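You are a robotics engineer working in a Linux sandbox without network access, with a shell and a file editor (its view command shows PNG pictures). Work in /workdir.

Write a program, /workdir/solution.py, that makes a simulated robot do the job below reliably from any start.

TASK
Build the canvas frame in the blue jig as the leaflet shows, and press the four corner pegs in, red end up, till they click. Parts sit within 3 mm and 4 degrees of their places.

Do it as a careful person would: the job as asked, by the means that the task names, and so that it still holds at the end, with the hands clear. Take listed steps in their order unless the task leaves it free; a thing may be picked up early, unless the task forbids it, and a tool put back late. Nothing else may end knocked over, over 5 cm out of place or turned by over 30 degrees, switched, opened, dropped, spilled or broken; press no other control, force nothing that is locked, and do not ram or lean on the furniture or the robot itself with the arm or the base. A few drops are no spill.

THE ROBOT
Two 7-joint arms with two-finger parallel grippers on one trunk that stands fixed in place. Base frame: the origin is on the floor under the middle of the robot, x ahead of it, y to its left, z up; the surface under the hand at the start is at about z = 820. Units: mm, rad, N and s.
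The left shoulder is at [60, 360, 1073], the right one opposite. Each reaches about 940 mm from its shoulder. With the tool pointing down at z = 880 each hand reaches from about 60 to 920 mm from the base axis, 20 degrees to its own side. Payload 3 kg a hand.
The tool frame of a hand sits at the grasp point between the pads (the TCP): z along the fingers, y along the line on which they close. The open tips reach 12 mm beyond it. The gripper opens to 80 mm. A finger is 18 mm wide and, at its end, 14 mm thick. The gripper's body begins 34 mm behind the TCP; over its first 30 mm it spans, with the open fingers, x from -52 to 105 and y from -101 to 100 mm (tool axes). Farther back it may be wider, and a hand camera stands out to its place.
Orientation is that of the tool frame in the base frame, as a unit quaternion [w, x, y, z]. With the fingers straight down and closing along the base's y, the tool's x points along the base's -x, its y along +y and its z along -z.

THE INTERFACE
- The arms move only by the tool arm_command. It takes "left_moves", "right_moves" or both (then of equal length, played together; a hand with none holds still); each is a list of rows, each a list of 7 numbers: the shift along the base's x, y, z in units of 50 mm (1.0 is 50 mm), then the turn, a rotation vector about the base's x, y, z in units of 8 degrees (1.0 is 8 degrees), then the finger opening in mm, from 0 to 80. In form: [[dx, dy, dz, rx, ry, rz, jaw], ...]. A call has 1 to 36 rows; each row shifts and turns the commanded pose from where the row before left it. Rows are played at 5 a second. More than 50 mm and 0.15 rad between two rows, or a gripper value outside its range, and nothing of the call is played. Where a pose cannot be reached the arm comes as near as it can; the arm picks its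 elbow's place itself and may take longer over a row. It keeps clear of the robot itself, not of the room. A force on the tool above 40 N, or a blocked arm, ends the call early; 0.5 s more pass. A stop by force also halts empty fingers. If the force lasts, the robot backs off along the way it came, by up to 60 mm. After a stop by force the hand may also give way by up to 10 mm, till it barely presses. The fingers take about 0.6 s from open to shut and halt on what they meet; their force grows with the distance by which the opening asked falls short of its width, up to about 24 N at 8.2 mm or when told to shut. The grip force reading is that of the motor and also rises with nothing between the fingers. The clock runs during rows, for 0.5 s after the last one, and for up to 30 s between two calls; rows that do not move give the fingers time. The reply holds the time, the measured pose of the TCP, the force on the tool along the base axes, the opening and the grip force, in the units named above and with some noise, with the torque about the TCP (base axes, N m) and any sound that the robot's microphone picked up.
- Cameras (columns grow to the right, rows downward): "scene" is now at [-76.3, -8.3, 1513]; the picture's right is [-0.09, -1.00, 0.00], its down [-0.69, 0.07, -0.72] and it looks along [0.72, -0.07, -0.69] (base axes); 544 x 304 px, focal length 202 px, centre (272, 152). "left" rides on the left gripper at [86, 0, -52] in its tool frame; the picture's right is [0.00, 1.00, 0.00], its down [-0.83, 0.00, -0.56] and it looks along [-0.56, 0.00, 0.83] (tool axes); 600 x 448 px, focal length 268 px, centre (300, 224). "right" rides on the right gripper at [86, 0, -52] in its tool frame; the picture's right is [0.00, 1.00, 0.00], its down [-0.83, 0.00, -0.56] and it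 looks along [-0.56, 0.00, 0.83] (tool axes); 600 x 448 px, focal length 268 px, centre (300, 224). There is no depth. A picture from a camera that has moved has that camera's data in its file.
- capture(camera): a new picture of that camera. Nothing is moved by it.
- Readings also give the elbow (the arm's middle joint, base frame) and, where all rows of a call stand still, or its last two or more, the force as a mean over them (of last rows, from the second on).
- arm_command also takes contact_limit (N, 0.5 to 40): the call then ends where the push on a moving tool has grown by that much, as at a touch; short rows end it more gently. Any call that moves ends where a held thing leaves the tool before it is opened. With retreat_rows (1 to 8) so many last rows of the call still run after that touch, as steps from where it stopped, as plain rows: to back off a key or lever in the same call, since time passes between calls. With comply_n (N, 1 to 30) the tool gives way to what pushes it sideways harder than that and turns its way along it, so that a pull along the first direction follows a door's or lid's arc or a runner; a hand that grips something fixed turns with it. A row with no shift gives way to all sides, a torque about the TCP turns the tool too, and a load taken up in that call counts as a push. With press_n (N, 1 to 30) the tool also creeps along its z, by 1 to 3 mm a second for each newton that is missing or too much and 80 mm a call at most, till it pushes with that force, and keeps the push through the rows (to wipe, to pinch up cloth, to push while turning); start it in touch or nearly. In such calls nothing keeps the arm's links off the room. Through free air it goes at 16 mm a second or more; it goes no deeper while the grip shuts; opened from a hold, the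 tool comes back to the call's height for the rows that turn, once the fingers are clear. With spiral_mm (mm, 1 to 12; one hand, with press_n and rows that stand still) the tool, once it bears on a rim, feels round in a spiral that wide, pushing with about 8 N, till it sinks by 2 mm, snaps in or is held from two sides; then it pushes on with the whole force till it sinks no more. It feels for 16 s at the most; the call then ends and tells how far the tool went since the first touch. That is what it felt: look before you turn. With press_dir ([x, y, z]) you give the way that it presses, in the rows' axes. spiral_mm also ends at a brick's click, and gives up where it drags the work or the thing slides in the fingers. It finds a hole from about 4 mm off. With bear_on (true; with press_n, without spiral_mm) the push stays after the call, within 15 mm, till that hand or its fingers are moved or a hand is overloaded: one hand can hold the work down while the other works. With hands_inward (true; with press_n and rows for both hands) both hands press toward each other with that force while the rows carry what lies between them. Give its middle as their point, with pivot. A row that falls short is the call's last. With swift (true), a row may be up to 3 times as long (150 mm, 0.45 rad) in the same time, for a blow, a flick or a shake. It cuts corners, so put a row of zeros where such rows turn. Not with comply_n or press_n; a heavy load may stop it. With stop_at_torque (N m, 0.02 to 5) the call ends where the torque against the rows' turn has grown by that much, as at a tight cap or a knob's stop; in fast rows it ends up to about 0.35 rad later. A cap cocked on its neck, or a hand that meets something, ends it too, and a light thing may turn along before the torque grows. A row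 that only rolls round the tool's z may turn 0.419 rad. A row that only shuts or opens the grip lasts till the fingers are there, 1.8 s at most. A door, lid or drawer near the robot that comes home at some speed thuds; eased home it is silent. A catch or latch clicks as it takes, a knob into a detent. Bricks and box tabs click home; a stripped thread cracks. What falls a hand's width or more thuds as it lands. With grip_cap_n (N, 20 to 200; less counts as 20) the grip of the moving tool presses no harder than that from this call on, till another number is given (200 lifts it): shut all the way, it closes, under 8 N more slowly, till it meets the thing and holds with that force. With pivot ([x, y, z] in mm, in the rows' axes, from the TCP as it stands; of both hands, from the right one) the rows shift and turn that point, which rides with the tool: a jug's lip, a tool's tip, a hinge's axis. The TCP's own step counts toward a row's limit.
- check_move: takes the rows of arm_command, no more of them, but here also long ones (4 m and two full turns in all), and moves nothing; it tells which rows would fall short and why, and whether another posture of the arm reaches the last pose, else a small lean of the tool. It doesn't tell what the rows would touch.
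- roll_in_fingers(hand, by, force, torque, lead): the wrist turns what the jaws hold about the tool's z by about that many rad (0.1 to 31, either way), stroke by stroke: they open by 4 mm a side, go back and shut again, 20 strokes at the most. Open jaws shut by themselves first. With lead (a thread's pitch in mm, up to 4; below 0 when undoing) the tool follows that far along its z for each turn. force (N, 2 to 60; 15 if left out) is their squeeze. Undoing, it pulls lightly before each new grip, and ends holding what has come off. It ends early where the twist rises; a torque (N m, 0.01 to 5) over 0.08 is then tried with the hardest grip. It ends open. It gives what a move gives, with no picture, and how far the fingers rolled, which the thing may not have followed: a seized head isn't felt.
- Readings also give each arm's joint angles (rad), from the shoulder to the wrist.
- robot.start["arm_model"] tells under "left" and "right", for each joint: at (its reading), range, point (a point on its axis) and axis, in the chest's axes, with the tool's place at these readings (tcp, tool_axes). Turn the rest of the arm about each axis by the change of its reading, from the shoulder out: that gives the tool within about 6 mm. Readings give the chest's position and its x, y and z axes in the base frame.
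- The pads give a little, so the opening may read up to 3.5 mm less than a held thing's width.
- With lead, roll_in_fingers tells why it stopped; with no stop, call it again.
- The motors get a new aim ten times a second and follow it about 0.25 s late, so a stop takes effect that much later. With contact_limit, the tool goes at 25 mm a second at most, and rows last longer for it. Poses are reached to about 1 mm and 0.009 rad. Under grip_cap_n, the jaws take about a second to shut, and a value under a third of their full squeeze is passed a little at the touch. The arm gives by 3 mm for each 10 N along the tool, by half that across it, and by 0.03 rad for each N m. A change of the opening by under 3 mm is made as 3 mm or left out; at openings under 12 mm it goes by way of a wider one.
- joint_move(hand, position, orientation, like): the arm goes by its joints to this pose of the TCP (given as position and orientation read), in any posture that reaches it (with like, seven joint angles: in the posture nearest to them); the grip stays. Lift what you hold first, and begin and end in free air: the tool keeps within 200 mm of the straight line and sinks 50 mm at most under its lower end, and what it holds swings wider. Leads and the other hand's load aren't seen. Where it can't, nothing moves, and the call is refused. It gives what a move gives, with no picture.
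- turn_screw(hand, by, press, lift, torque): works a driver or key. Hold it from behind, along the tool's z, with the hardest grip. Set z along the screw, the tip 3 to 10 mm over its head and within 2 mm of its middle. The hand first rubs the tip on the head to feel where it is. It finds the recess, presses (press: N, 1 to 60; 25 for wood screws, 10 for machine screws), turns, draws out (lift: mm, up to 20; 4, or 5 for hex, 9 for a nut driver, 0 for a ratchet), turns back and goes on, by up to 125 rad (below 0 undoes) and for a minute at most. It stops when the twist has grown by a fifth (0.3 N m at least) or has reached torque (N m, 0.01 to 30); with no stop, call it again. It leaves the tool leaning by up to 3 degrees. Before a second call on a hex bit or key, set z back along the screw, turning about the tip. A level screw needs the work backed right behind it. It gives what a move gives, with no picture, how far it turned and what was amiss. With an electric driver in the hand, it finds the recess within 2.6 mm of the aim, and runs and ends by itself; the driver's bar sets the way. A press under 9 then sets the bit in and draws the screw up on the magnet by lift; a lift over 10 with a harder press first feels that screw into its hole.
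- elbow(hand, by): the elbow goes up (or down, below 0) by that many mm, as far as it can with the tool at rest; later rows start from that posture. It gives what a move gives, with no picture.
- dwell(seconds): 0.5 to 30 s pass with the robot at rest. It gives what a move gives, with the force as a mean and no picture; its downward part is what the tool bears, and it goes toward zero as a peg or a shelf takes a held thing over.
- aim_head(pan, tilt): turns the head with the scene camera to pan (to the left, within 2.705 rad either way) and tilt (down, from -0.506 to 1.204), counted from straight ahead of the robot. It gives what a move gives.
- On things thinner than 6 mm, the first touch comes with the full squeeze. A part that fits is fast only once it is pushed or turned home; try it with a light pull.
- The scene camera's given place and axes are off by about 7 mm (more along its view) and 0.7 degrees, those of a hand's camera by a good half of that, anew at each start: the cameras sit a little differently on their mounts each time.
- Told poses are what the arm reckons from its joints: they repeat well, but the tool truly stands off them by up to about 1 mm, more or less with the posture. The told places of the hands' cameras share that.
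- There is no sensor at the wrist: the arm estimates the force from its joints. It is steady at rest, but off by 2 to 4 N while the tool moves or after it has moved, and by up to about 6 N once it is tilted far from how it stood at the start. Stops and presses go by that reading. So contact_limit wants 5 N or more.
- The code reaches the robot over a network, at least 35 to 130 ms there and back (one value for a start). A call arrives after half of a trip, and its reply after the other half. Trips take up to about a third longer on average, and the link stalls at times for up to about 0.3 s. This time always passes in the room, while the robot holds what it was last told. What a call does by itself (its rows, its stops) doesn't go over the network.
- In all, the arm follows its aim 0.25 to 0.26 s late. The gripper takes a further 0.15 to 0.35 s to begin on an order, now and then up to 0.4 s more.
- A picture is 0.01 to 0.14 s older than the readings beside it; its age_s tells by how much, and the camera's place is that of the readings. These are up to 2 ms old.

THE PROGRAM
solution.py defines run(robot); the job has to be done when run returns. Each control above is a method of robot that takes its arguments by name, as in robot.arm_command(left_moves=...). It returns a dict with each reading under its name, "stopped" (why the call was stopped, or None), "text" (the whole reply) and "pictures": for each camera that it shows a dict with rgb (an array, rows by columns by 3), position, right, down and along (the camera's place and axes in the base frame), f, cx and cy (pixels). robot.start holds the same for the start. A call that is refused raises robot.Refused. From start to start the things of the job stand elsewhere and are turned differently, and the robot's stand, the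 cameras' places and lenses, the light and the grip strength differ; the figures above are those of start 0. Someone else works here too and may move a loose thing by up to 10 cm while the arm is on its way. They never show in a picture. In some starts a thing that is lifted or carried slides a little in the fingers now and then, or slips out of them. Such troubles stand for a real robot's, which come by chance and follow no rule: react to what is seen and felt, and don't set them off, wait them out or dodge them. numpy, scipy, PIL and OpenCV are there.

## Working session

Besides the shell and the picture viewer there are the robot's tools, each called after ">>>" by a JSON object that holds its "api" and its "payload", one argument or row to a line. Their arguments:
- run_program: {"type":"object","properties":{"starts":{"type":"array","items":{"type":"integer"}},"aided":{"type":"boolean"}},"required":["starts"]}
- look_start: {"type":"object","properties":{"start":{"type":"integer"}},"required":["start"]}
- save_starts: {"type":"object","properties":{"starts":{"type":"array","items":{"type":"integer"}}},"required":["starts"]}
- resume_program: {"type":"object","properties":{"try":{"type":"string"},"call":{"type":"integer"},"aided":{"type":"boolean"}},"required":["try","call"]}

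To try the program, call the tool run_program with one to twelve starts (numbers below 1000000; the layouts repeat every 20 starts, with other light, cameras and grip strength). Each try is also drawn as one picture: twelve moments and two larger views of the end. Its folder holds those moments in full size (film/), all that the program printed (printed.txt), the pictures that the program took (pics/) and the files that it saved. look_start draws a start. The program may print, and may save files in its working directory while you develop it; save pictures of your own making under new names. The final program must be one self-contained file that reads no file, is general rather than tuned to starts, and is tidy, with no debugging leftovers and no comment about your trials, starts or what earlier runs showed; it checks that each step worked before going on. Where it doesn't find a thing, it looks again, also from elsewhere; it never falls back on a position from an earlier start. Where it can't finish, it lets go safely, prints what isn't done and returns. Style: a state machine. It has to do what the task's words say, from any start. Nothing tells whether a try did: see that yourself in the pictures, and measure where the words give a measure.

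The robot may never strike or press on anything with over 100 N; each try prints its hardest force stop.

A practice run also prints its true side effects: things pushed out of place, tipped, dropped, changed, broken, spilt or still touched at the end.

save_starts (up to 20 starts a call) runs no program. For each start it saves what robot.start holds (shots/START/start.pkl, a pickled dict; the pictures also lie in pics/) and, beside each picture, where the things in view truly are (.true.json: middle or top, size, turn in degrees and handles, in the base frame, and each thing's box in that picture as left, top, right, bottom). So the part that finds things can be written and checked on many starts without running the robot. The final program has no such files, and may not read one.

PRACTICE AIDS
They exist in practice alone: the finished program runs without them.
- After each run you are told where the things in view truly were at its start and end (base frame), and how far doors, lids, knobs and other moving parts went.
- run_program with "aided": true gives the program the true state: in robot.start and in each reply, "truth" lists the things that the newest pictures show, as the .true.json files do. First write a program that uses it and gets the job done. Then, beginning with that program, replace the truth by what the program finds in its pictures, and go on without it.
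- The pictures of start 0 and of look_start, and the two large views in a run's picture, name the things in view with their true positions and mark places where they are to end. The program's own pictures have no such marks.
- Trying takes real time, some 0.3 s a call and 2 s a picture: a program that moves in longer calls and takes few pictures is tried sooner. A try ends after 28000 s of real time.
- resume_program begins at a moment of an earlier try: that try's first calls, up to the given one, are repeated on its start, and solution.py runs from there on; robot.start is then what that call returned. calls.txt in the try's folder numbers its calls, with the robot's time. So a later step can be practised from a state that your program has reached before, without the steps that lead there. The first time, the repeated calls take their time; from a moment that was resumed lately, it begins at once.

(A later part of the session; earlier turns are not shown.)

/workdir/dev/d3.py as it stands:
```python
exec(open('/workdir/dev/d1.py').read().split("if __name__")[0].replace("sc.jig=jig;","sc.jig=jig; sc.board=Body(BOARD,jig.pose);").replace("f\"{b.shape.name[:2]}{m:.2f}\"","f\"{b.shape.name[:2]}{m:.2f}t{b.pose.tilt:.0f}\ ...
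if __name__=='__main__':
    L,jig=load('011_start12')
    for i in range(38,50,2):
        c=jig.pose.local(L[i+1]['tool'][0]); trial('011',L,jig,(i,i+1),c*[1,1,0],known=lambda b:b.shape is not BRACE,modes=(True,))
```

```bash
cd /workdir; cat src/c_arm.py src/d_scene.py
```

```text
# -------------------------------------------------------------------- arms

DOWN = np.diag([-1.0, 1.0, -1.0])   # fingers down, camera on the robot's side
TIP = 12.0                          # the fingertips beyond the TCP
WRIST = 207.0                       # the wrist behind the TCP
REACH = 795.0                       # from the shoulder to the wrist


def hand_points(opening):
    """Points on the fingers, under the hand's body and round the wrist, in the tool's axes."""
    w = opening / 2
    pad = grid(span(9, 4.5), w + np.linspace(0, 14, 4), np.linspace(-8, TIP, 5))
    stem = grid(span(9, 9), w + np.array([8, 16, 24]), (-28, -18))
    palm = grid(np.linspace(-52, 105, 12), span(101, 13), (-34,))
    fingers = np.vstack([pad, stem])
    return np.vstack([fingers, fingers * (1, -1, 1), palm, arc(0, -WRIST, 25, 12)[:, :3]])


class Arm:
    """One arm, with its gripper and its camera."""

    def __init__(self, robot, side):
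        self.robot, self.side = robot, side
        self.outward = 1.0 if side == "left" else -1.0
        self.reading = robot.start
        self.opening = 80.0
        chest = Pose(robot.start["chest position"], np.array(robot.start["chest axes"]).T)
        self.shoulder = chest(robot.start["arm_model"][side]["point"][0])
        self.rest = Pose(self.shoulder + (370, 110 * self.outward, -30), DOWN)
        picture = robot.capture(camera=side)["pictures"][side]
        offset = picture["position"] - self.tool.t
        self.mount = Body(None, Pose([offset @ picture[k] for k in ("right", "down", "along")]),
                          MOUNT_DOUBT)

    @property
    def tool(self):
        w, x, y, z = self.reading[self.side + "_orientation"]
        return Pose(self.reading[self.side + "_position"],
                    Rotation.from_quat([x, y, z, w]).as_matrix())

    @property
    def width(self):
        return self.reading[self.side + "_gripper_width"]

    def stretch(self, point, along=-UP):
        """How far out the wrist is when the fingers point along a direction at a point."""
        return np.linalg.norm((point - WRIST * along - self.shoulder)[:2])

    def heading(self, tool):
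        """A tool pose's yaw, counted the way that the wrist has to turn to get there."""
        return ((tool.yaw * self.outward + 240) % 360 - 240) * self.outward

    def can_take(self, tool):
        """Whether the arm reaches a tool pose and its wrist bends and turns that far."""
        lean, yaw = angle_between(tool.R[:, 2], -UP), self.heading(tool) * self.outward
        turns = -190 < yaw < 70 if lean < 25 else lean < 56 and abs(yaw) < 45
        return turns and self.stretch(tool.t, tool.R[:, 2]) <= REACH

    def blend(self, start, end, share):
        """The tool pose so far along the way from start to end."""
        spin = self.heading(end) - self.heading(start)
        lean = rotation_vector(turn(z=-spin) @ end.R @ start.R.T)
        return Pose(start.t + share * (end.t - start.t),
                    turn(z=share * spin) @ turn(*share * lean) @ start.R)

    def play(self, goals=(), speed=200.0, still=2, **options):
        """Takes the tool through poses in straight lines; True if nothing stopped it."""
        rows, poses = [], [self.tool, *goals]
        for start, end in zip(poses, goals):
            shift, spin = end.t - start.t, rotation_vector(end.R @ start.R.T)
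            count = int(np.ceil(max(np.linalg.norm(shift) * 5 / speed, np.linalg.norm(spin) / 7)))
            rows += [np.r_[shift / 50, spin / 8] / max(count, 1)] * count
        rows = [row.tolist() + [self.opening] for row in rows + [np.zeros(6)] * still]
        for k in range(0, len(rows), 36):
            moves = {self.side + "_moves": rows[k:k + 36]}
            self.reading = self.robot.arm_command(**moves, **options)
            if self.reading["stopped"]:
                return False
        return True

    def move(self, *goals, **options):
        """Goes through tool poses and makes good any miss of the last; True if it got there."""
        for way in (goals, goals[-1:], goals[-1:]):
            if not self.play(way, **options):
                return False
            if np.linalg.norm(self.tool.t - way[-1].t) < 2.0 and self.tool.angle_to(way[-1]) < 1.2:
                return True
        return False

    def feel(self, goal, force):
        """Goes gently toward a tool pose till the push has grown by force."""
        self.play([goal], 15.0, contact_limit=force)

    def set_opening(self, opening):
        self.opening = float(opening)
        self.play(still=4, grip_cap_n=200)

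    def wait(self, seconds):
        self.reading = self.robot.dwell(seconds=seconds)

    def look(self):
        picture = self.robot.capture(camera=self.side)["pictures"][self.side]
        return View(picture, self.tool, self.width, self.mount)


# ------------------------------------------------------------------- scene

STOCK = {LONG: 2, BRACE: 1, SHORT: 2, PEG: 4}
SURE = 0.45                         # the evidence for a thing where it was expected,
VERY_SURE = 0.62                    # and where it was not
PROUD = 7.0                         # a peg in its hole before it is pressed, above its seat
SEATED_DOUBT = (0.4, 0.4, 0.15, 0.1, 0.1, 0.2)
ON_SIDE = turn(x=90)                # a bar with its y up
LYING = turn(z=180) @ turn(y=-90)   # a peg with its x up and its red end away from the robot


def level_seeds(centre, reach, step, heights, yaws):
    """Level poses all round a point."""
    seeds = grid(span(reach[0], step), span(reach[1], step), heights, yaws)
    turns = Rotation.from_rotvec(seeds[:, 3:] * UP, degrees=True).as_matrix()
    return seeds[:, :3] + (centre[0], centre[1], 0), turns


def twists_within(limits, steps):
    return grid(*[span(limit, step) for limit, step in zip(limits, steps)])


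def same_looking(shape, pose):
    """The poses, with the same side up, in which a shape looks as it does in this one."""
    step = 360 if pose.tilt > 45 else 10 if shape.round else 180
    return [pose @ Pose(R=turn(z=a)) for a in range(0, 360, step)]


def peg_seeds(view, heights, tilt):
    """Poses of pegs that would show as the red spots of a view."""
    rays, eye = view.red_spots(40), view.pose.t
    rays = rays[rays[:, 2] < -0.1]
    spots = (eye + rays[:, None] * ((heights - eye[2]) / rays[:, 2:])[..., None]).reshape(-1, 3)
    turns = [turn(z=yaw) @ turn(y=tilt) for yaw in range(0, 360, 20 if tilt else 360)]
    anchors = (13, 4, -5) if tilt else (13,)
    positions = [spots - anchor * R[:, 2] for R in turns for anchor in anchors]
    return np.vstack(positions), np.repeat(turns, len(anchors) * len(spots), axis=0)


def evidence(body, views, screens=()):
    """How well the pictures bear a body out, from 0 to 1."""
    if body.shape.round:
        return likeness(body.shape, views, body.pose.t[None], body.pose.R[None], 1.5)[0]
    return support(body, views, screens)


def fits(shape, poses, views, doubt, prior=None, screens=(), judge=evidence):
    """Fits the shape from each of the poses; gives merits and bodies, the best first."""
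    found = []
    for pose in poses:
        body = Body(shape, prior or pose, doubt)
        body.pose = pose
        adjust([body], views, [body], screens, reaches=(4, 2.5, 1.5, 1.5))
        surprise = np.linalg.norm(body.prior.twist_to(body.pose) / body.doubt)
        found.append((judge(body, views, screens) - 0.01 * surprise, body))
    return sorted(found, key=lambda fit: -fit[0])


class Slot:
    """A place in the frame, in the jig's axes, and the part that has been put there."""

    def __init__(self, name, shape, x, y, yaw=0.0):
        self.name, self.shape = name, shape
        self.pose = Pose((x, y, shape.half[2]), turn(z=yaw))
        self.part = None
        self.done = False
        self.tries = 0


class Scene:
    """What is known of the jig, the board under it, the peg rack and the parts."""

    def __init__(self):
        self.jig = self.board = self.rack = None
        self.parts = []
        self.slots = [Slot("far long bar", LONG, 74, 0, 90), Slot("near long bar", LONG, -74, 0, 90),
                      Slot("cross brace", BRACE, 0, 0),
                      Slot("left short bar", SHORT, 0, 104), Slot("right short bar", SHORT, 0, -104),
                      Slot("far right peg", PEG, 74, -104), Slot("near right peg", PEG, -74, -104),
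                      Slot("far left peg", PEG, 74, 104), Slot("near left peg", PEG, -74, 104)]

    @property
    def floor(self):
        return self.jig.pose.t[2]

    def placed(self):
        return [slot.part for slot in self.slots if slot.part]

    def loose(self):
        return [part for part in self.parts if part not in self.placed()]

    def besides(self, part):
        bodies = [self.board, self.jig, self.rack] + self.parts
        return [body for body in bodies if body and body is not part]

    def missing(self):
        shapes = [part.shape for part in self.parts]
        return [shape for shape, count in STOCK.items() if shapes.count(shape) < count]

    def forget(self, part):
        self.parts = [other for other in self.parts if other is not part]
        for slot in self.slots:
            if slot.part is part:
                slot.part, slot.done = None, False

    def gaps(self, points, ignored=None):
        """How far points lie from the table and from what is known to be on it."""
        gaps = [body.distance(points) for body in self.besides(ignored)]
        return np.min(gaps + [points[:, 2] - self.floor + TABLE], axis=0)

    # The jig

    def find_jig(self, views, surface):
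        """Looks for the jig in pictures from cameras that are not calibrated yet."""
        best = SURE
        for view in views:
            seeds = level_seeds(view.tool.t, (240, 400), 8, surface + np.array([20, 40]), span(44, 4))
            for pose in search(JIG, [view], seeds, np.array([4, 4, 6, 0, 0, 2]), 3):
                merit = likeness(JIG, [view], pose.t[None], pose.R[None], 1.5)[0]
                if merit > best:
                    best, self.jig = merit, Body(JIG, pose, (10, 10, 10, 0.05, 0.05, 2))
                    self.board = Body(BOARD, pose)
        return self.jig is not None

    def calibrate(self, views, earlier):
        """Finds the jig's pose and the camera's mount together; True if they fit the views."""
        jig = self.jig
        for view in views:
            seeds = offspring(jig.pose, twists_within((24, 24, 20, 0, 0, 0), (3, 3, 4, 1, 1, 1)))
            poses = search(JIG, [view], seeds, np.array([2, 2, 2, 0.5, 0.5, 0.5]), 3)
            for _, seen in fits(JIG, poses, [view], (3, 3, 3, 1, 1, 1))[:1]:
                view.sway.pose = view.pose.inverse() @ jig.pose @ seen.pose.inverse() @ view.pose
        every = earlier + views
        free = [jig, *{view.mount for view in every}, *(view.sway for view in every)]
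        adjust([jig], every, free, reaches=(2, 2))
        for view in views:
            view.sway.pose = Pose()
        adjust([jig], every, free, reaches=(2.5, 2, 1.5, 1.5))
        self.board.pose = jig.pose
        return all(support(jig, [view]) > SURE for view in views)

    def register(self, view):
        """Corrects a view's sway and the seated bars by the frame; False if that has moved."""
        bars = [part for part in self.placed() if not part.shape.round]
        for bar in bars:
            bar.expect(bar.pose, SEATED_DOUBT)
        others = [part for part in self.parts if part not in bars]
        adjust([self.jig] + bars, [view], [view.sway] + bars, others, reaches=(3, 2, 1.5))
        return not any(self.belied(body, view) for body in [self.jig] + bars)

    def belied(self, body, view):
        """Whether a view should show a good deal of a body, and does not."""
        borne = Match(body, view, self.besides(body), 2.0).borne
        return len(borne) > (160 if body is self.jig else 80) and borne.mean() < 0.25

    def refind_frame(self, view):
        """Finds the jig again, and forgets those parts of the frame that are no longer in it."""
        jig, view.sway.pose = self.jig, Pose()
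        seeds = offspring(jig.pose, twists_within((110, 110, 0, 0, 0, 30), (5, 5, 1, 1, 1, 3)))
        poses = [jig.pose] + search(JIG, [view], seeds, np.array([3, 3, 0, 0, 0, 2]), 3)
        _, seen = fits(JIG, poses, [view], (3, 3, 0.3, 0.05, 0.05, 2))[0]
        shift = seen.pose @ jig.pose.inverse()
        for body in [jig] + self.placed():
            body.pose = shift @ body.pose
        self.register(view)
        for part in self.placed():
            if self.belied(part, view):
                self.forget(part)

    # The parts

    def settle(self, part):
        """Evens out the pose of a part by how it must rest; what is on its side has x or y up."""
        pose = part.pose
        if not part.shape.round:
            part.pose = pose @ Pose(R=turn(z=180 * (pose.R[2, 1] < -0.5)))
            return
        if pose.tilt < 10:
            part.pose = level = Pose(pose((0, 0, 10)) - 10 * UP)
        else:
            part.pose = Pose(pose.t, facing(pose.t, pose.R, pose.t + UP))
            level = Pose(pose.t, turn(z=part.pose.yaw) @ turn(y=-90))
        column = level.t - span(4, 0.25)[:, None] * UP
        sunk = self.gaps(column - np.abs(level.R[2]) @ PEG.half * UP, part) < 0
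        if sunk.any() and not sunk[0] and part.pose.angle_to(level) < 20:
            part.pose = Pose(column[sunk.argmax() - 1], level.R)

    def follow(self, part, views, doubt=(4, 4, 2, 2, 2, 3)):
        """Refits a part near where it was thought to be; False if it is not there.

        The doubt is in the room's axes. A peg that lies is tried both ways round.
        """
        shape, others, found = part.shape, self.besides(part), []
        lying = shape.round and part.pose.tilt > 60
        doubt = (np.reshape(doubt, (2, 3)) @ np.abs(part.pose.R)).ravel() * (1 + lying * np.repeat((0, 1), 3))
        limits = np.r_[2 * doubt[:3], doubt[3:] * (np.abs(part.pose.R[2]) > 0.8)]
        limits[5] *= not shape.round
        for flip in (0, 180)[:1 + lying]:
            prior = part.pose @ Pose(R=turn(x=flip))
            seeds = offspring(prior, twists_within(limits, [2] * 6))
            poses = [prior] + search(shape, views, seeds, doubt / 2, 2, 3.0)
            found += fits(shape, poses, views, doubt, prior, others)
        _, seen = max(found, key=lambda fit: fit[0])
        if evidence(seen, views[-1:], others) < SURE:
            return False
        part.pose = seen.pose
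        self.settle(part)
        return True

    def possible(self, body):
        """Whether a part could be there: not behind the board, borne, and not inside another."""
        if self.board.pose.local(body.pose.t)[0] > BOARD.half[0]:
            return False
        gap = self.gaps(body.points()).min()
        if body.shape.round and any(np.linalg.norm(p.pose.t - body.pose.t) < 10 for p in self.parts):
            return False
        if body.shape.round and body.pose.tilt < 25:
            return gap < 12
        swallowed = any(body.distance(part.points()).min() < -4 for part in self.loose())
        return -3.5 < gap < (6 if body.shape.round else 3.5) and not swallowed

    def candidates(self, shape, views, spot, tilt, thorough):
        """Poses round a spot in which a shape may lie, so far tilted."""
        if shape.round:
            t, R = peg_seeds(views[-1], self.floor + np.arange(-TABLE + 5, 55, 3), tilt)
            near = np.linalg.norm((t - spot)[:, :2], axis=1) < 200
            lean = 10 if tilt else 2
            return search(shape, views, (t[near], R[near]), np.array([2, 2, 2, lean, lean, 0]), 10, 3.0)
        rests = [-FLOOR] if not thorough else [-FLOOR, 4, 18] if tilt else [-FLOOR, 0, 6, 12, 19]
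        heights = self.floor + np.array(rests) + np.abs(turn(x=tilt)[2]) @ shape.half
        t, R = level_seeds(spot, (130, 150), 5, heights, np.arange(0, 360 if tilt else 180, 4))
        scatter = (3, 3, 1, 0, 0, 2) if not thorough else (3, 3, 3, 4, 3, 3) if tilt else (3, 3, 4, 10, 4, 2)
        return search(shape, views, (t, R @ turn(x=tilt)), np.array(scatter), 10)

    def discover(self, views, spot, thorough):
        """Looks round a spot for missing parts, if thorough for tilted ones too; True if it found any."""
        known, found = self.besides(None), []
        for shape in self.missing():
            alike = [body for body in known if body.shape.round or not shape.round]
            rest = [view.without(alike) for view in views]
            for tilt in (0, 45, 90) if thorough else (0,):
                poses = self.candidates(shape, rest, spot, tilt, thorough)
                found += fits(shape, poses, rest, (4, 4, 4, 5, 5, 4), None, known)
        for merit, body in sorted(found, key=lambda fit: 0.03 * (10 < fit[1].pose.tilt < 80) - fit[0]):
            if merit >= VERY_SURE and body.shape in self.missing() and self.possible(body):
                self.parts.append(body)
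                self.settle(body)
        return len(self.besides(None)) > len(known)

    def take_stock(self, views, spot, thorough):
        """Checks on the loose parts that the views show, and looks there for missing ones."""
        for part in self.loose():
            near = np.linalg.norm((part.pose.t - spot)[:2]) < 160
            shown = min(view.shows(part.points()).mean() for view in views)
            if near and shown > 0.6 and not self.follow(part, views):
                self.forget(part)
        while self.discover(views, spot, thorough):
            pass
        pegs = [part.pose.t for part in self.parts if part.shape is PEG]
        if len(pegs) > 2 and not self.rack:
            self.rack = Body(RACK, Pose(np.median(pegs, axis=0), self.board.pose.R).at_height(self.floor))

    # The frame

    def misfit(self, slot, part):
        """A part's offset from a slot in the jig's axes, and the angle between them."""
        pose = self.jig.pose.inverse() @ part.pose
        if slot.shape.round:
            return pose.t - slot.pose.t, pose.tilt
        return pose.t - slot.pose.t, min(map(slot.pose.angle_to, same_looking(slot.shape, pose)))

    def sits_in(self, slot, part):
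        """Whether a bar is seated in the slot, or a peg stands in its hole."""
        if part.shape is not slot.shape:
            return False
        offset, angle = self.misfit(slot, part)
        if slot.shape.round:
            return np.linalg.norm(offset[:2]) < 3.5 and offset[2] < 14 and angle < 12
        return np.linalg.norm(offset) < 2.6 and angle < 2.2

    def aim(self, slot):
        """Where a slot's part has to go, given how the parts under it really lie."""
        pose = self.jig.pose @ slot.pose
        if slot.shape is LONG:
            return pose
        if slot.shape is PEG:
            bar = min((p for p in self.placed() if p.shape is SHORT),
                      key=lambda p: np.linalg.norm(p.pose.t - pose.t))
            hole = bar.pose((74 * np.sign(bar.pose.local(pose.t)[0]), 0, 0))
            return Pose((hole[0], hole[1], pose.t[2] + PROUD), pose.R)
        far, near = (s.part.pose for s in self.slots[:2])
        y, leftward = slot.pose.t[1], self.jig.pose.R[:, 1]
        laps = [bar.t + (y + 0.5 * np.sign(y)) * bar.R[:, 0] * np.sign(bar.R[:, 0] @ leftward)
                for bar in (far, near)]
        middle, way = (laps[0] + laps[1]) / 2, laps[0] - laps[1]
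        return Pose((middle[0], middle[1], pose.t[2]), turn(z=np.degrees(np.arctan2(way[1], way[0]))))
```

```bash
cd /workdir; cat src/e_grips.py
```

```text
# ------------------------------------------------------------------- plans

MAX_LEAN = 8.0      # how far the hand leans along with a tilted part
BACK_LIMIT = 140.0  # the hand stays this near the board's middle line: things stand behind it
LANE = -10.0        # on this line along the board the hand is free to turn
RIGHTING = 50.0     # the angle between the fingers and a peg that is being stood up


class Grip:
    """A way to take a part: the tool's pose in the part's axes, and the jaws' opening.

    up is the part's axis that has to point up when it is taken so. Only a part
    that is taken with its z up goes straight into the frame.
    """

    def __init__(self, hold, width, gap, cost, up=2):
        self.hold, self.width, self.cost, self.up = hold, width, cost, up
        self.opening = min(80.0, width + 2 * gap)
        self.release = min(80.0, width + 10)
        self.final = up == 2

    def tool_at(self, pose):
        """The tool's pose on a part, leaning with it no farther than is safe."""
        tool, up = pose @ self.hold, pose.R[:, self.up]
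        excess = max(angle_between(up, UP) - MAX_LEAN, 0.0)
        return Pose(tool.t, turn(*unit(np.cross(up, UP)) * excess) @ tool.R)


def peg_grips():
    """Upright pegs may be taken with the fingers slanting outward, to reach farther."""
    grips = [Grip(Pose((11, 0, 6), turn(y=RIGHTING) @ turn(z=180) @ DOWN), 12.0, 6, 0, up=0)]
    styles = [(13, 0, 0), (8, 0, 0), (13, 15, 0), (13, 0, 5.5), (13, 0, -5.5)]
    for yaw, gap, (depth, slant, aside) in product(range(0, 360, 30), (6, 3), styles):
        hold = Pose((0, 0, 14 + TIP - depth), turn(z=yaw) @ turn(y=-slant) @ DOWN) @ Pose((aside, 0, 0))
        grips.append(Grip(hold, 12.0, gap, 19 - depth - gap + slant + 3 * abs(aside)))
    for yaw, aside, gap in product((0, 90, 180, 270), (0, 6, -6), (6, 3)):
        hold = Pose((8, 0, 0), turn(y=90) @ turn(z=yaw) @ DOWN) @ Pose((aside, 0, 0))
        grips.append(Grip(hold, 28.0 if yaw % 180 else 12.0, gap, 30 + abs(aside) - gap, up=0))
    return grips


def bar_grips(shape):
    """Bars are taken across; a long one is better taken by one of its two blocks, end to end."""
    half_width, grips = shape.half[1], []
    for x, yaw, gap, depth in product(span(75, 15), (0, 180), (9, 5, 2.5), (14, 6)):
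        cost = abs(x) / 5 + 23 - gap - depth + 10 * (shape is LONG)
        hand = Pose(R=turn(z=yaw) @ DOWN)
        grips.append(Grip(Pose((x, 0, 9 + TIP - depth)) @ hand, 2 * half_width, gap, cost))
        flank = Pose((x, half_width + TIP - depth, 0), ON_SIDE.T)
        grips.append(Grip(flank @ hand, 18.0, gap, cost, up=1))
    if shape is LONG:
        grips += [Grip(Pose((x, 0, 13.2), turn(z=yaw) @ DOWN), 73.7, 4, 0)
                  for x, yaw in product((-50.45, 50.45), (-90, 90))]
    return grips


def is_free(scene, tool, opening, ignored=None):
    """Whether the hand keeps clear of everything in this pose."""
    points = tool(hand_points(opening))
    return (scene.board.pose.local(points)[:, 0].max() < BACK_LIMIT
            and scene.gaps(points, ignored).min() > 1.5)


def has_room(scene, part, pose, tool, opening):
    """Whether the open hand fits round a part in that pose."""
    return (Body(part.shape, pose).distance(tool(hand_points(opening))).min() > 0.5
            and is_free(scene, tool, opening, part))


def on_board(scene, points, overhang=0.0):
    return (np.abs(scene.board.pose.local(points))[..., :2] < BOARD.half[:2] + overhang).all()


def route(scene, arm, start, end):
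    """Tool poses to pass through. Long ways and wide turns go along the lane."""
    way, board = end.t - start.t, scene.board.pose
    if np.linalg.norm(way[:2]) < 100 and start.angle_to(end) < 25:
        return [start, end]
    entries = []
    for pose, sign in ((start, 1), (end, -1)):
        back = max(board.local(pose.t)[0] - LANE, 0.0)
        along = sign * np.clip(way @ board.R[:, 1] / 3, -back, back)
        entries.append(pose.shifted(board.R @ (-back, along, 0)))
    return [start] + [arm.blend(*entries, share) for share in (0, 0.5, 1)] + [end]


def placing(scene, shape, pose, grip):
    """Of the poses that look like this one, that which leaves the hand least turned."""
    straight = scene.board.pose.R @ DOWN
    return max(same_looking(shape, pose), key=lambda p: np.trace(straight.T @ p.R @ grip.hold.R))


def can_place(scene, arm, part, pose, grip):
    pose = placing(scene, part.shape, pose, grip)
    tool = pose @ grip.hold
    return arm.can_take(tool) and has_room(scene, part, pose, tool, grip.release)


def choose_grip(scene, arms, part, goal, barred=()):
    """The best arm and grip for a part, or None.

    Best are those that also suit its goal; the first arm has a slight preference.
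    """
    straight, options = Pose(R=scene.board.pose.R @ DOWN), []
    for grip in peg_grips() if part.shape.round else bar_grips(part.shape):
        tool = grip.tool_at(part.pose)
        if part.pose.R[2, grip.up] < 0.65 or any(np.abs(tool.twist_to(b)).max() < 4 for b in barred):
            continue
        for arm in filter(lambda arm: arm.can_take(tool), arms):
            stretch = max(arm.stretch(tool.t), arm.stretch(goal.t) * grip.final)
            cost = grip.cost + straight.angle_to(tool) / 10 + stretch / 50 + 3 * (arm is not arms[0])
            options.append((cost, arm, grip, tool))
    makeshift = None
    for _, arm, grip, tool in sorted(options, key=lambda option: option[0]):
        suits = grip.final and can_place(scene, arm, part, goal, grip)
        if (suits or not makeshift) and has_room(scene, part, part.pose, tool, grip.opening):
            if suits:
                return arm, grip
            makeshift = arm, grip
    return makeshift


def resting_place(scene, arms, arm, part, grip, goal):
    """A place to put a part down, from which it gets a step nearer to its goal; or None.

    A peg is stood on the near long bar or else laid, ready to be stood up, on
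    the board. A bar on its side is put where it can be toppled.
    """
    board, shape = scene.board.pose, part.shape
    if shape.round:
        places = [scene.jig.pose @ Pose((-74, y, 32)) for y in (-50, 0, 50)]
        places += [board @ Pose((-55, side * y, 6 - FLOOR), LYING)
                   for side, y in product((1, -1), (260, 300))]
    else:
        rest = Pose(R=np.eye(3) if grip.final else ON_SIDE)
        places = [board @ Pose((x, side * y, shape.half[grip.up] - FLOOR), turn(z=yaw)) @ rest
                  for x, y, side, yaw in product(span(75, 25), range(170, 380, 15), (1, -1),
                                                 range(0, 180 if grip.final else 360, 90))]
    places.sort(key=lambda place: np.linalg.norm(place.t - part.pose.t) + 10 * place.tilt)
    others = [body for body in scene.besides(part) if body is not scene.board]
    for place in places:
        points = place(shape.cloud)
        clear = on_board(scene, points, -5) and min(b.distance(points).min() for b in others) > 22
        onward = any(max(a.stretch(place.t), a.stretch(goal.t)) < REACH - 5 for a in arms)
        if (shape.round or clear and onward) and can_place(scene, arm, part, place, grip):
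            if shape.round or grip.final or choose_topple(scene, arms, part, place):
                return place
    return None


class Shove:
    """A push with the shut fingers, from a tool pose by a shift; a drag bears down on the thing."""

    def __init__(self, thing, arm, tool, shift, drag):
        self.thing, self.arm, self.tool, self.shift, self.drag = thing, arm, tool, shift, drag

    def feasible(self, scene):
        return all(self.arm.can_take(tool) and is_free(scene, tool, 0, self.thing)
                   for tool in (self.tool, self.tool.shifted(self.shift)))


def choose_topple(scene, arms, bar, pose):
    """A shove that tips a bar in this pose from its side onto its underside; or None."""
    if bar.shape.round or pose.R[2, 1] < 0.95:
        return None
    half_width, top = bar.shape.half[1], 0 if bar.shape is LONG else 9
    fallen = pose @ Pose((0, 9 - half_width, -9 - half_width), ON_SIDE.T)
    points = fallen(bar.shape.cloud)
    others = [body for body in scene.besides(bar) if body is not scene.board]
    if not on_board(scene, points, 5) or min(body.distance(points).min() for body in others) < 20:
        return None
    tools = [pose @ Pose((0, half_width, top + 17), ON_SIDE.T @ turn(z=yaw) @ DOWN) for yaw in (0, 180)]
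    shoves = [Shove(bar, arm, tool, pose.R @ (0, 13, -30), False) for arm, tool in product(arms, tools)]
    shoves.sort(key=lambda shove: abs(shove.arm.heading(shove.tool)) + shove.arm.stretch(pose.t) / 5)
    return next((shove for shove in shoves if shove.feasible(scene)), None)


def choose_drag(scene, arms, part, goal):
    """A shove that drags the part or a neighbour aside, so that the part can be gripped; or None."""
    near = [thing for thing in scene.loose() if thing.distance(part.points()).min() < 25
            and (thing.pose.tilt > 60) == thing.shape.round]
    for length, thing, angle in product((15, 25, 40), near, (90, 270, 180, 0, 135, 225, 45, 315)):
        shift = scene.board.pose.R @ turn(z=angle) @ (length, 0, 0)
        start, points = thing.pose, thing.points()
        path = np.vstack([points + shift * share for share in (0.3, 0.6, 1.0)])
        if not on_board(scene, start.t + shift, -15) or any(
                body.distance(path).min() < min(body.distance(points).min() - 1, 3)
                for body in scene.besides(thing)):
            continue
        thing.pose = start.shifted(shift)
        helps = choose_grip(scene, arms, part, goal)
        thing.pose = start
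        top = points[np.linalg.norm((points - start.t)[:, :2], axis=1) < 18, 2].max()
        for arm, x, y in product(arms, (0, 7, -7), (0, 11, -11)) if helps else ():
            tool = Pose(start.t + (x, y, 0), scene.board.pose.R @ DOWN).at_height(top + TIP)
            shove = Shove(thing, arm, tool, shift, True)
            if shove.feasible(scene):
                return shove
    return None
```

```bash
cd /workdir; cat src/f_job.py
```

```text
# ----------------------------------------------------------- state machine

SURFACE = 820.0     # roughly the height of the table
TRAVEL = 53.0       # the lowest point of an empty hand on its way, above the jig's floor
HOVER = {LONG: 17.0, BRACE: 12.5, SHORT: 12.5, PEG: 15.0}   # a part above its seat, just clear
MAX_TRIES = 20      # steps for one slot


class State(Enum):
    FIND_JIG = auto()
    CALIBRATE = auto()
    CHOOSE = auto()
    SEARCH = auto()
    APPROACH = auto()
    SHOVE = auto()
    GRASP = auto()
    LIFT = auto()
    CARRY = auto()
    REFIND_FRAME = auto()
    INSERT = auto()
    SET_DOWN = auto()
    RELEASE = auto()
    PRESS = auto()
    RECOVER = auto()
    INSPECT = auto()
    FINISH = auto()
    END = auto()


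class Dropped(Exception):
    """The part has left the fingers."""


class FrameMoved(Exception):
    """The jig, or a bar in it, is not where it was."""


class Stuck(Exception):
    """The job can't go on."""


class Job:
    """Each state is the method of its name, which returns the next state."""

    def __init__(self, robot):
        self.robot = robot
        self.arms = [Arm(robot, "left"), Arm(robot, "right")]
        self.scene = Scene()
        self.slot = None        # the slot that is being filled
        self.part = None        # the part for it,
        self.grip = None        # how that is taken,
        self.held = None        # its pose in the tool's axes while it is held,
        self.aside = None       # and where it is put down if it can't go straight in
        self.push = None        # the shove that has to come first
        self.barred = []        # tool poses at which the fingers met something
        self.hint = None        # where a missing part was last
        self.inspected = False

    def run(self):
        state = State.FIND_JIG
        while state is not State.END:
            try:
                state = getattr(self, state.name.lower())()
            except Dropped:
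                state = State.RECOVER
            except FrameMoved:
                state = State.REFIND_FRAME
            except (Stuck, self.robot.Refused) as reason:
                print(f"Stopping: {reason}.")
                state = State.END if state is State.FINISH else State.FINISH
        undone = [slot.name for slot in self.scene.slots if not slot.done]
        print("Not done: " + ", ".join(undone) + "." if undone else "The frame is built and pegged.")

    # Moving about

    @property
    def arm(self):
        """The arm at work; the other one rests."""
        return self.arms[0]

    def use(self, arm):
        """Makes an arm the one at work, and sends the other to rest."""
        if arm is not self.arm:
            self.park()
            self.arms.reverse()

    def park(self):
        if self.scene.jig:
            self.travel(self.arm.rest, over=2 * TRAVEL)
        else:
            self.arm.move(self.arm.rest)

    def travel(self, goal, opening=None, over=TRAVEL):
        """Takes the empty hand to a pose, over everything on the board."""
        arm, way = self.arm, []
        if np.linalg.norm((goal.t - arm.tool.t)[:2]) > 15 or arm.tool.angle_to(goal) > 20:
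            for pose in route(self.scene, arm, arm.tool, goal):
                lowest = pose(hand_points(0))[:, 2].min()
                way.append(pose.shifted(max(self.scene.floor + over - lowest, 0) * UP))
        if opening is not None and opening != arm.opening:
            if way and way[0].t[2] > arm.tool.t[2] + 10:
                arm.move(way.pop(0))
            arm.opening = float(opening)
        return arm.move(*way, goal)

    def look_from(self, spot, height, yaw=0.0, pitch=0.0):
        """Takes a picture from above a spot, or from as near it as the hand may go."""
        arm, board = self.arm, self.scene.board.pose
        x, y, _ = board.local(spot)
        place = board((min(x, 40.0), y, height))
        place[:2] -= unit((place - arm.shoulder)[:2]) * max(arm.stretch(place) - REACH + 25, 0)
        self.travel(Pose(place, board.R @ turn(z=yaw * arm.outward) @ turn(y=pitch) @ DOWN), 80)
        return arm.look()

    def scan(self, spot, thorough):
        self.use(min(self.arms, key=lambda arm: arm.stretch(spot) - 60 * (arm is self.arm)))
        views = [self.look_from(spot, 150, yaw) for yaw in (-35, 0)]
        if self.scene.belied(self.scene.jig, views[-1]):
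            self.scene.refind_frame(views[-1])
        self.scene.take_stock(views, spot, thorough)

    # Working with a part in the fingers

    def holding(self):
        lost = "left the tool" in (self.arm.reading["stopped"] or "")
        return self.held is not None and not lost and self.arm.width > 0.6 * self.grip.width

    def held_pose(self):
        """Where the part in the fingers is, if it is still there."""
        if not self.holding():
            raise Dropped
        self.part.pose = self.arm.tool @ self.held
        return self.part.pose

    def bring(self, *tools, **options):
        """Moves the hand with the part in it."""
        self.arm.move(*tools, **options)
        return self.held_pose()

    def lower(self, pose, force):
        """Lowers the part toward a pose till it touches."""
        self.arm.feel(pose @ self.held.inverse(), force)
        return self.held_pose()

    def see_held(self, view):
        """Finds how the part lies in the fingers now; False if the picture doesn't tell."""
        tool, held, shape = view.tool, self.held, self.part.shape
        slide = np.maximum(4 * np.abs(tool.R[2]), (0.7, 0.4, 2.0))
        doubt = np.array([slide, (1.0, 0.8 if shape.round else 2.5, 0.7)]) @ np.abs(held.R)
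        for limits in ((0, 0, 6, 0, 3, 0), (9, 0, 9, 0, 9, 0)):
            slides = offspring(tool, twists_within(limits, (3, 1, 3, 1, 4.5, 1)))
            poses = [Pose(t, R) @ held for t, R in zip(*slides)]
            merit, seen = fits(shape, poses, [view], doubt.ravel(), tool @ held, judge=support)[0]
            if merit >= VERY_SURE:
                break
        if merit >= SURE:
            self.held = tool.inverse() @ seen.pose
        self.part.pose = tool @ self.held
        return merit >= SURE

    def sight(self):
        """Looks at the held part and the frame; gives its goal as the arm reckons places."""
        view = self.arm.look()
        self.see_held(view)
        reckoned = view.pose
        if not self.scene.register(view):
            raise FrameMoved
        goal = placing(self.scene, self.part.shape, self.scene.aim(self.slot), self.grip)
        return reckoned @ view.pose.inverse() @ goal

    def align(self):
        """Brings the held part squarely over its slot; gives its pose when seated there."""
        for _ in range(4):
            goal = self.sight()
            above = goal.shifted(HOVER[self.part.shape] * UP)
            misses = above(self.part.shape.cloud) - self.part.points()
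            if (np.abs(misses).max(0) < (0.8, 0.8, 2.0)).all():
                break
            self.bring(above @ self.held.inverse(), speed=25, contact_limit=10)
        self.bring(above.shifted(-1.5 * UP) @ self.held.inverse(), speed=25, contact_limit=10)
        return goal

    def count_try(self):
        self.slot.tries += 1
        if self.slot.tries > MAX_TRIES:
            raise Stuck(f"the {self.slot.name} would not go in")

    def lose_sight_of(self, part):
        self.hint = part.pose.t
        self.scene.forget(part)
        return State.SEARCH

    # States

    def find_jig(self):
        if self.scene.find_jig([arm.look() for arm in self.arms], SURFACE):
            return State.CALIBRATE
        for arm, (x, y) in product(self.arms[::-1], ((520, 150), (420, 300), (620, 100))):
            self.use(arm)
            arm.move(Pose((x, y * arm.outward, SURFACE + 350), DOWN))
            if self.scene.find_jig([arm.look()], SURFACE):
                return State.CALIBRATE
        raise Stuck("the jig was not found")

    def calibrate(self):
        """Looks at the jig from several sides with each hand, then at the parts on its side."""
        scene, earlier = self.scene, []
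        stations = [(-25, 135, 0, 0), (-25, 135, 45, 0), (-25, 135, -60, 0), (10, 140, 0, 25), (0, 55, 0, 0)]
        for arm in self.arms[::-1]:
            self.use(arm)
            for offset in (0, 12, -12):
                views = [self.look_from(scene.jig.pose((x + offset, offset, 0)), *rest)
                         for x, *rest in stations]
                if scene.calibrate(views, earlier):
                    break
            else:
                raise Stuck(f"the {arm.side} camera's pictures don't fit the jig")
            earlier += views
            arm.mount = Body(None, arm.mount.pose)
            self.scan(scene.board.pose((-15, 265 * arm.outward, 0)), False)
        return State.CHOOSE

    def choose(self):
        """Takes up the first step of the leaflet that is not done."""
        scene = self.scene
        for slot in scene.slots:
            slot.part = slot.part or next((p for p in scene.loose() if scene.sits_in(slot, p)), None)
            slot.done = slot.done or bool(slot.part) and not slot.shape.round
        self.slot = slot = next((slot for slot in scene.slots if not slot.done), None)
        if not slot:
            return State.FINISH if self.inspected else State.INSPECT
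        self.count_try()
        if slot.part:
            return State.PRESS
        parts = [part for part in scene.loose() if part.shape is slot.shape]
        if not parts:
            return State.SEARCH
        self.part = min(parts, key=lambda part: np.linalg.norm(part.pose.t - scene.jig.pose.t))
        return State.APPROACH

    def search(self):
        """Looks for what is missing: where it was last, then all over the board."""
        scene, hint, self.hint = self.scene, self.hint, None
        spots = [scene.board.pose((x, y, 0)) for x in (-15, -130) for y in (0, 150, -150, 290, -290)]
        if hint is not None:
            spots = [hint] + sorted(spots, key=lambda spot: np.linalg.norm(spot - hint))
        for spot in spots:
            self.scan(spot, True)
            if not scene.missing():
                break
        if not any(part.shape is self.slot.shape for part in scene.loose()):
            raise Stuck(f"no {self.slot.shape.name} was found")
        return State.CHOOSE

    def approach(self):
        """Comes down over the part, looking at it again and again."""
        scene, part, views = self.scene, self.part, []
        goal = scene.aim(self.slot)
        self.push = choose_topple(scene, self.arms, part, part.pose)
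        if self.push:
            return State.SHOVE
        for height in (75, 30, 30, 30):
            choice = choose_grip(scene, self.arms, part, goal, self.barred)
            if not choice:
                self.push, self.barred = choose_drag(scene, self.arms, part, goal), []
                return State.SHOVE if self.push else self.lose_sight_of(part)
            arm, self.grip = choice
            self.use(arm)
            before = self.grip.tool_at(part.pose)
            self.travel(before.shifted(height * UP), self.grip.opening)
            views = views[-1:] + [arm.look()]
            if not scene.follow(part, views):
                break
            tool = self.grip.tool_at(part.pose)
            if (len(views) > 1 and np.linalg.norm((tool.t - before.t)) < 2.5
                    and has_room(scene, part, part.pose, tool, self.grip.opening)):
                return State.GRASP
        return self.lose_sight_of(part)

    def shove(self):
        """Topples or drags something with the shut fingers."""
        push, arm = self.push, self.push.arm
        self.use(arm)
        self.travel(push.tool.shifted(25 * UP), 0)
        if push.drag:
            arm.feel(push.tool.shifted(-3 * UP), 6)
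            arm.play([arm.tool.shifted(push.shift)], 15, press_n=6)
        else:
            arm.feel(push.tool, 10)
            arm.feel(arm.tool.shifted(push.shift), 10)
        arm.move(arm.tool.shifted(30 * UP), speed=50)
        self.scene.forget(push.thing)
        return self.lose_sight_of(self.part)

    def grasp(self):
        arm, grip, part = self.arm, self.grip, self.part
        tool = grip.tool_at(part.pose)
        arm.move(tool.shifted(20 * UP))
        arm.feel(tool, 10)
        if arm.tool.t[2] < tool.t[2] + 2.5:
            arm.set_opening(0)
            if -3.5 < arm.width - grip.width < 7:
                self.held = tool.inverse() @ part.pose
                return State.LIFT
            arm.set_opening(grip.opening)
        self.barred.append(tool)
        return self.lose_sight_of(part)

    def lift(self):
        """Lifts the part, and checks by sight how it is held."""
        arm, grip = self.arm, self.grip
        self.aside = self.held_pose()
        self.bring(arm.tool.shifted(22 * UP), speed=50)
        if not self.see_held(arm.look()) and grip.final and self.slot.tries < MAX_TRIES / 2:
            return State.SET_DOWN
        grip.hold = self.held.inverse()
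        grip.final = grip.final and arm.width < grip.width + 1
        return State.CARRY

    def carry(self):
        """Takes the part, low and slowly, to its slot or to a place where it is regripped."""
        scene, arm, grip, part = self.scene, self.arm, self.grip, self.part
        goal, self.aside = scene.aim(self.slot), None
        if not (grip.final and can_place(scene, arm, part, goal, grip)):
            place = resting_place(scene, self.arms, arm, part, grip, goal)
            if place is None:
                raise Stuck(f"there is no place to regrip the {part.shape.name}")
            goal = self.aside = placing(scene, part.shape, place, grip)
        way = route(scene, arm, arm.tool, placing(scene, part.shape, goal, grip) @ grip.hold)
        path = [arm.blend(a, b, share) for a, b in zip(way, way[1:]) for share in np.linspace(0, 1, 12)]
        load = np.vstack([self.held(part.shape.cloud), hand_points(arm.width)])
        points = np.vstack([pose.at_height(0)(load) for pose in path])
        for height in arm.tool.t[2] + np.arange(0, 100, 4):
            if scene.gaps(points + height * UP, part).min() > 9:
                break
        self.bring(*[pose.at_height(height) for pose in way], speed=60 if part.shape.round else 100)
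        return State.INSERT if self.aside is None else State.SET_DOWN

    def refind_frame(self):
        """Takes the part higher, to see where the frame is now."""
        self.count_try()
        self.bring(self.arm.tool.at_height(self.scene.floor + 130), speed=80)
        self.scene.refind_frame(self.arm.look())
        if all(slot.done for slot in self.scene.slots[:self.scene.slots.index(self.slot)]):
            return State.CARRY
        raise Stuck("the frame has come apart")

    def insert(self):
        """Lowers the part into its slot, feeling round for that if it bears on a rim."""
        arm, shape = self.arm, self.part.shape
        for _ in range(4):
            goal = self.align()
            depth = goal.t[2] + (4.5 if shape.round else 2.0)
            if self.lower(goal.shifted(-3 * UP), 8).t[2] > depth:
                arm.play(press_n=9, spiral_mm=3, press_dir=[0, 0, -1])
            if self.held_pose().t[2] <= depth:
                break
            seen = self.see_held(arm.look())
            if self.part.pose.t[2] <= depth or shape.round and not seen:
                break
            self.bring(goal.shifted((HOVER[shape] + 2) * UP) @ self.held.inverse(), speed=50)
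        else:
            self.aside = goal
            return State.SET_DOWN
        if shape is LONG:
            outward = self.scene.jig.pose.R[:, 0] * np.sign(self.slot.pose.t[0])
            arm.play([arm.tool.shifted(1.5 * outward)], 10)
        return State.RELEASE

    def set_down(self):
        """Puts the part down outside its slot."""
        self.see_held(self.arm.look())
        for _ in range(2):
            if self.lower(self.aside.shifted(-2.5 * UP), 8).t[2] < self.aside.t[2] + 1.5:
                break
        return State.RELEASE

    def release(self):
        """Lets go, and looks at where the part has come to lie."""
        scene, arm, part = self.scene, self.arm, self.part
        part.pose, self.held, self.barred = arm.tool @ self.held, None, []
        arm.set_opening(self.grip.release)
        arm.move(arm.tool.shifted(45 * UP))
        view = arm.look()
        scene.register(view)
        scene.settle(part)
        doubt = (1, 1, 4, 3, 3, 1) if part.shape.round else (2, 2, 2, 3, 3, 2)
        return State.CHOOSE if scene.follow(part, [view], doubt) else self.lose_sight_of(part)

    def press(self):
        """Presses a peg home with the tips of the shut fingers."""
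        scene, slot = self.scene, self.slot
        peg, home = slot.part, scene.aim(slot).shifted(-PROUD * UP)
        if self.arm.stretch(home.t) > REACH:
            self.use(self.arms[1])
        arm, lever = self.arm, (PEG.half[2] + TIP) * UP
        above = Pose(peg.pose.t + lever + 8 * UP, scene.board.pose.R @ DOWN)
        self.travel(above.shifted(12 * UP), 0)
        arm.move(above)
        for force in (22, 32):
            arm.feel(above.at_height(home.t[2] - 6).shifted(lever), force)
            depth = arm.tool.t[2] - lever[2] - home.t[2]
            clicked = "snap" in arm.reading["text"]
            arm.move(above)
            if clicked:
                break
        slot.done = clicked or abs(depth) < 2
        peg.pose = home.shifted(max(depth, 0) * UP)
        return State.CHOOSE if slot.done else self.lose_sight_of(peg)

    def recover(self):
        """Waits for a part that has slipped out to come to rest."""
        self.part.pose, self.held = self.arm.tool @ self.held, None
        self.arm.wait(1.0)
        self.arm.move(self.arm.tool.shifted(40 * UP))
        return self.lose_sight_of(self.part)

    def inspect(self):
        """Looks the finished frame over; a peg that isn't seen to be home is pressed again."""
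        scene, self.inspected = self.scene, True
        for x in (-40, 40):
            view = self.look_from(scene.jig.pose((x, 0, 0)), 120)
            if not scene.register(view):
                scene.refind_frame(view)
            for slot in scene.slots:
                if slot.shape.round and slot.part and slot.pose.t[0] * x > 0:
                    seen = scene.follow(slot.part, [view], (0.5, 0.5, 3, 1, 1, 1))
                    slot.done = seen and scene.misfit(slot, slot.part)[0][2] < 3
        return State.CHOOSE

    def finish(self):
        """Lets go of anything held, and takes the hands away."""
        if self.holding():
            self.arm.feel(self.arm.tool.shifted(-150 * UP), 6)
            self.arm.set_opening(self.grip.release)
        self.park()
        self.arms.reverse()
        self.park()
        return State.END


def run(robot):
    Job(robot).run()
```

```bash
cd /workdir; cat dev/mk.sh dev/d4.py dev/lib.py dev/chaos.py dev/ed.py; ls dev runs
```

```text
#!/bin/bash
cd /workdir
if [ "$1" = final ]; then cat src/*.py > solution.py; else cat src/*.py dev/debug.py dev/debug2.py "$@" > solution.py; fi
python3 -m py_compile solution.py && (python3 -m pyflakes solution.py 2>/dev/null | grep -v redefinition | head)
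exec(open('/workdir/dev/d3.py').read().split("if __name__=='__main__':\n    L,jig=load('011_start12')")[0])
_,jig=load('011_start15'); L=rawlog('013_start15')
idx=[i for i in range(len(L)-1) if L[i]['tag']=='search' and L[i+1]['tag']=='search' and abs(Pose(*L[i]['tool']).yaw)>20]
for i in idx[:7]+idx[-1:]:
    c=jig.pose.local(L[i+1]['tool'][0])
    trial('013',L,jig,(i,i+1),c*[1,1,0],known=lambda b:b.shape is not PEG,modes=(True,))
L,jig=load('011_start8')
trial('8',L,jig,(14,15),(-15,265,0),known=lambda b:b.shape is not PEG,modes=(True,))
trial('8',L,jig,(7,8),(-15,-265,0),known=lambda b:b.shape is not PEG,modes=(True,))
L,jig=load('011_start12')
for i in range(38,60,2):
    c=jig.pose.local(L[i+1]['tool'][0]); trial('011',L,jig,(i,i+1),c*[1,1,0],known=lambda b:b.shape is not PEG,modes=(True,))
import pickle,sys,time,glob,os
for f in sorted(glob.glob('/workdir/src/[a-e]_*.py')): exec(compile(open(f).read(),f,'exec'))
np.set_printoptions(suppress=True,linewidth=200,precision=2)
def draw(view,bodies,s=2,screens=(),shade=True):
    im=cv2.resize((255*(view.rgb/255.)**.7*(0.6+0.4*view.clear[...,None] if shade else 1)).astype(np.uint8),None,fx=s,fy=s,interpolation=cv2.INTER_CUBIC)
    for b in bodies:
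        m=Match(b,view,list(bodies)+list(screens),2.0)
        for (u,v),w,o in zip((view.project(b.pose(m.local))+.5)*s-.5,m.weights,m.offsets):
            cv2.circle(im,(int(round(u)),int(round(v))),1,(0,255,0) if w>.3 and abs(o)<.9 else (255,0,255),-1)
    return np.ascontiguousarray(im[::-1,::-1])
def crop(view,point,r=40,s=4,bodies=(),screens=()):
    im=draw(view,bodies,s,screens)[::-1,::-1]
    im=np.pad(im,((r*s,r*s),(r*s,r*s),(0,0)))
    u,v=np.rint(view.project(np.array([point]))[0]).astype(int).clip(0,[599,447])*s
    return np.ascontiguousarray(im[v:v+2*r*s,u:u+2*r*s][::-1,::-1])
def label(im,t):
    cv2.putText(im,str(t),(3,14),cv2.FONT_HERSHEY_SIMPLEX,.5,(255,255,255),1); return im
def mont(ims,cols,out='/workdir/view/m.png'):
    h=max(i.shape[0] for i in ims); w=max(i.shape[1] for i in ims)
    ims=[np.pad(i,((0,h-i.shape[0]),(0,w-i.shape[1]),(0,0))) for i in ims]
    while len(ims)%cols: ims.append(np.zeros_like(ims[0]))
    cv2.imwrite(out,np.vstack([np.hstack(ims[i:i+cols]) for i in range(0,len(ims),cols)])[:,:,::-1])
def rawlog(run): return pickle.load(open(glob.glob(f'/workdir/runs/{run}*/log.pkl')[0],'rb'))
def mkview(l,mount=None):
    if mount is None: mount=Body(None,Pose(*l['mount']),None)
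    return View(l['pic'],Pose(*l['tool']),l['opening'],mount)
def jig_truth(L):
    for l in L:
        for t in l['truth']:
            if 'jig' in t['name']: return np.array(t['centre'])*[1,1,0]+[0,0,852]
KIND={'long frame bar':LONG,'short frame bar':SHORT,'cross brace':BRACE,'corner peg':PEG}
def true_bodies(l,dz=-1.3):
    return [Body(KIND[t['name']],Pose(np.array(t['centre'])+[0,0,dz],turn(z=t['yaw']))) for t in l['truth'] if t['name'] in KIND]
def load(run):
    """log with calibrated mounts filled in, and the jig"""
    L=rawlog(run); c=glob.glob(f'/workdir/runs/{run}*/')[0]+'cal.pkl'
    if not os.path.exists(c):
        sc=Scene(); sc.jig=Body(JIG,Pose(jig_truth(L)),(10,10,10,.05,.05,2)); sc.board=Body(BOARD,sc.jig.pose); earlier=[]; M={}
        for h in ('right','left'):
            ls=[l for l in L if l['hand']==h and l['tag'].startswith('cal')]
            if not run.startswith('008'): ls=ls[:5]
            m=Body(None,Pose(*ls[0]['mount']),MOUNT_DOUBT); vs=[mkview(l,m) for l in ls]
            sc.calibrate(vs,earlier); earlier+=vs; M[h]=(m.pose.t,m.pose.R)
        pickle.dump((M,(sc.jig.pose.t,sc.jig.pose.R)),open(c,'wb'))
    M,j=pickle.load(open(c,'rb'))
    if run.startswith('008'):
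        for l in L: l['mount']=M[l['hand']]
    return L,Body(JIG,Pose(*j),(1,1,1,.05,.05,.3))
R8=['008_start0','008_start3','008_start5','008_start11','008_start15','008_start19']


# deliberate drops, to exercise the recoveries
_CH = dict(armed=False, dropped=set(), rng=None)
_carry = Job.carry
def _chaos_carry(self):
    if _CH['rng'] is None: _CH['rng'] = np.random.default_rng(int(_LOG[0]['pic']['rgb'].sum()) % 100000 + CHAOS_SEED)
    _CH['armed'] = self.slot.name not in _CH['dropped'] and _CH['rng'].random() < CHAOS.get(self.slot.shape.name, 0)
    _CH['dropped'].add(self.slot.name)
    try: return _carry(self)
    finally: _CH['armed'] = False
Job.carry = _chaos_carry
_play = Arm.play
def _chaos_play(self, goals=(), speed=200.0, still=2, **options):
    if not _CH['armed']: return _play(self, goals, speed, still, **options)
    _CH['armed'] = False
    rows, poses = [], [self.tool, *goals]
    for start, end in zip(poses, goals):
        shift, spin = end.t - start.t, rotation_vector(end.R @ start.R.T)
        count = int(np.ceil(max(np.linalg.norm(shift) * 5 / speed, np.linalg.norm(spin) / 7)))
        rows += [np.r_[shift / 50, spin / 8] / max(count, 1)] * count
    k = int(_CH['rng'].integers(3, max(4, min(len(rows), 33) - 1)))
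    rows = [r.tolist() + [0.0 if i < k else 80.0] for i, r in enumerate(rows[:k + 2])]
    self.reading = self.robot.arm_command(**{self.side + '_moves': rows})
    self.opening = 80.0
    self.reading['stopped'] = 'the held thing left the tool'
    note('  CHAOS drop at', _rel(_JOB[0], self.tool.t))
    return False
Arm.play = _chaos_play
def sub(path, old, new):
    path={'a':'a_geometry','b':'b_vision','c':'c_arm','d':'d_scene','e':'e_grips','f':'f_job'}.get(path,path)
    if '/' not in path: path='/workdir/src/'+path+'.py'
    s=open(path).read(); assert s.count(old)==1,(path,old[:60],s.count(old)); open(path,'w').write(s.replace(old,new))
dev:
_c.py
_r15.py
b1.py
base.py
c1.py
cal11.pkl
cal4.pkl
chaos.py
d1.py
d2.py
d3.py
d4.py
debug.py
debug2.py
e1.py
e2.py
e3.py
e4.py
e5.py
ed.py
ev.py
fing.py
geo.py
h1.py
h2.py
j1.py
j2.py
lib.py
measure.py
measure2.py
mk.sh
mkresume.py
mont.py
p1.py
t1.py
t2.py
t3.py
t4.py

runs:
002_start4
003_start4
004_start4
005_start11
006_start0
006_start1
006_start2
006_start3
006_start5
006_start6
007_start10
007_start12
007_start13
007_start14
007_start15
007_start16
007_start17
007_start18
007_start19
007_start7
007_start8
007_start9
008_start0
008_start11
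008_start15
008_start19
008_start3
008_start5
009_start4
010_start4
011_start12
011_start15
011_start8
012_start15
013_start15
```

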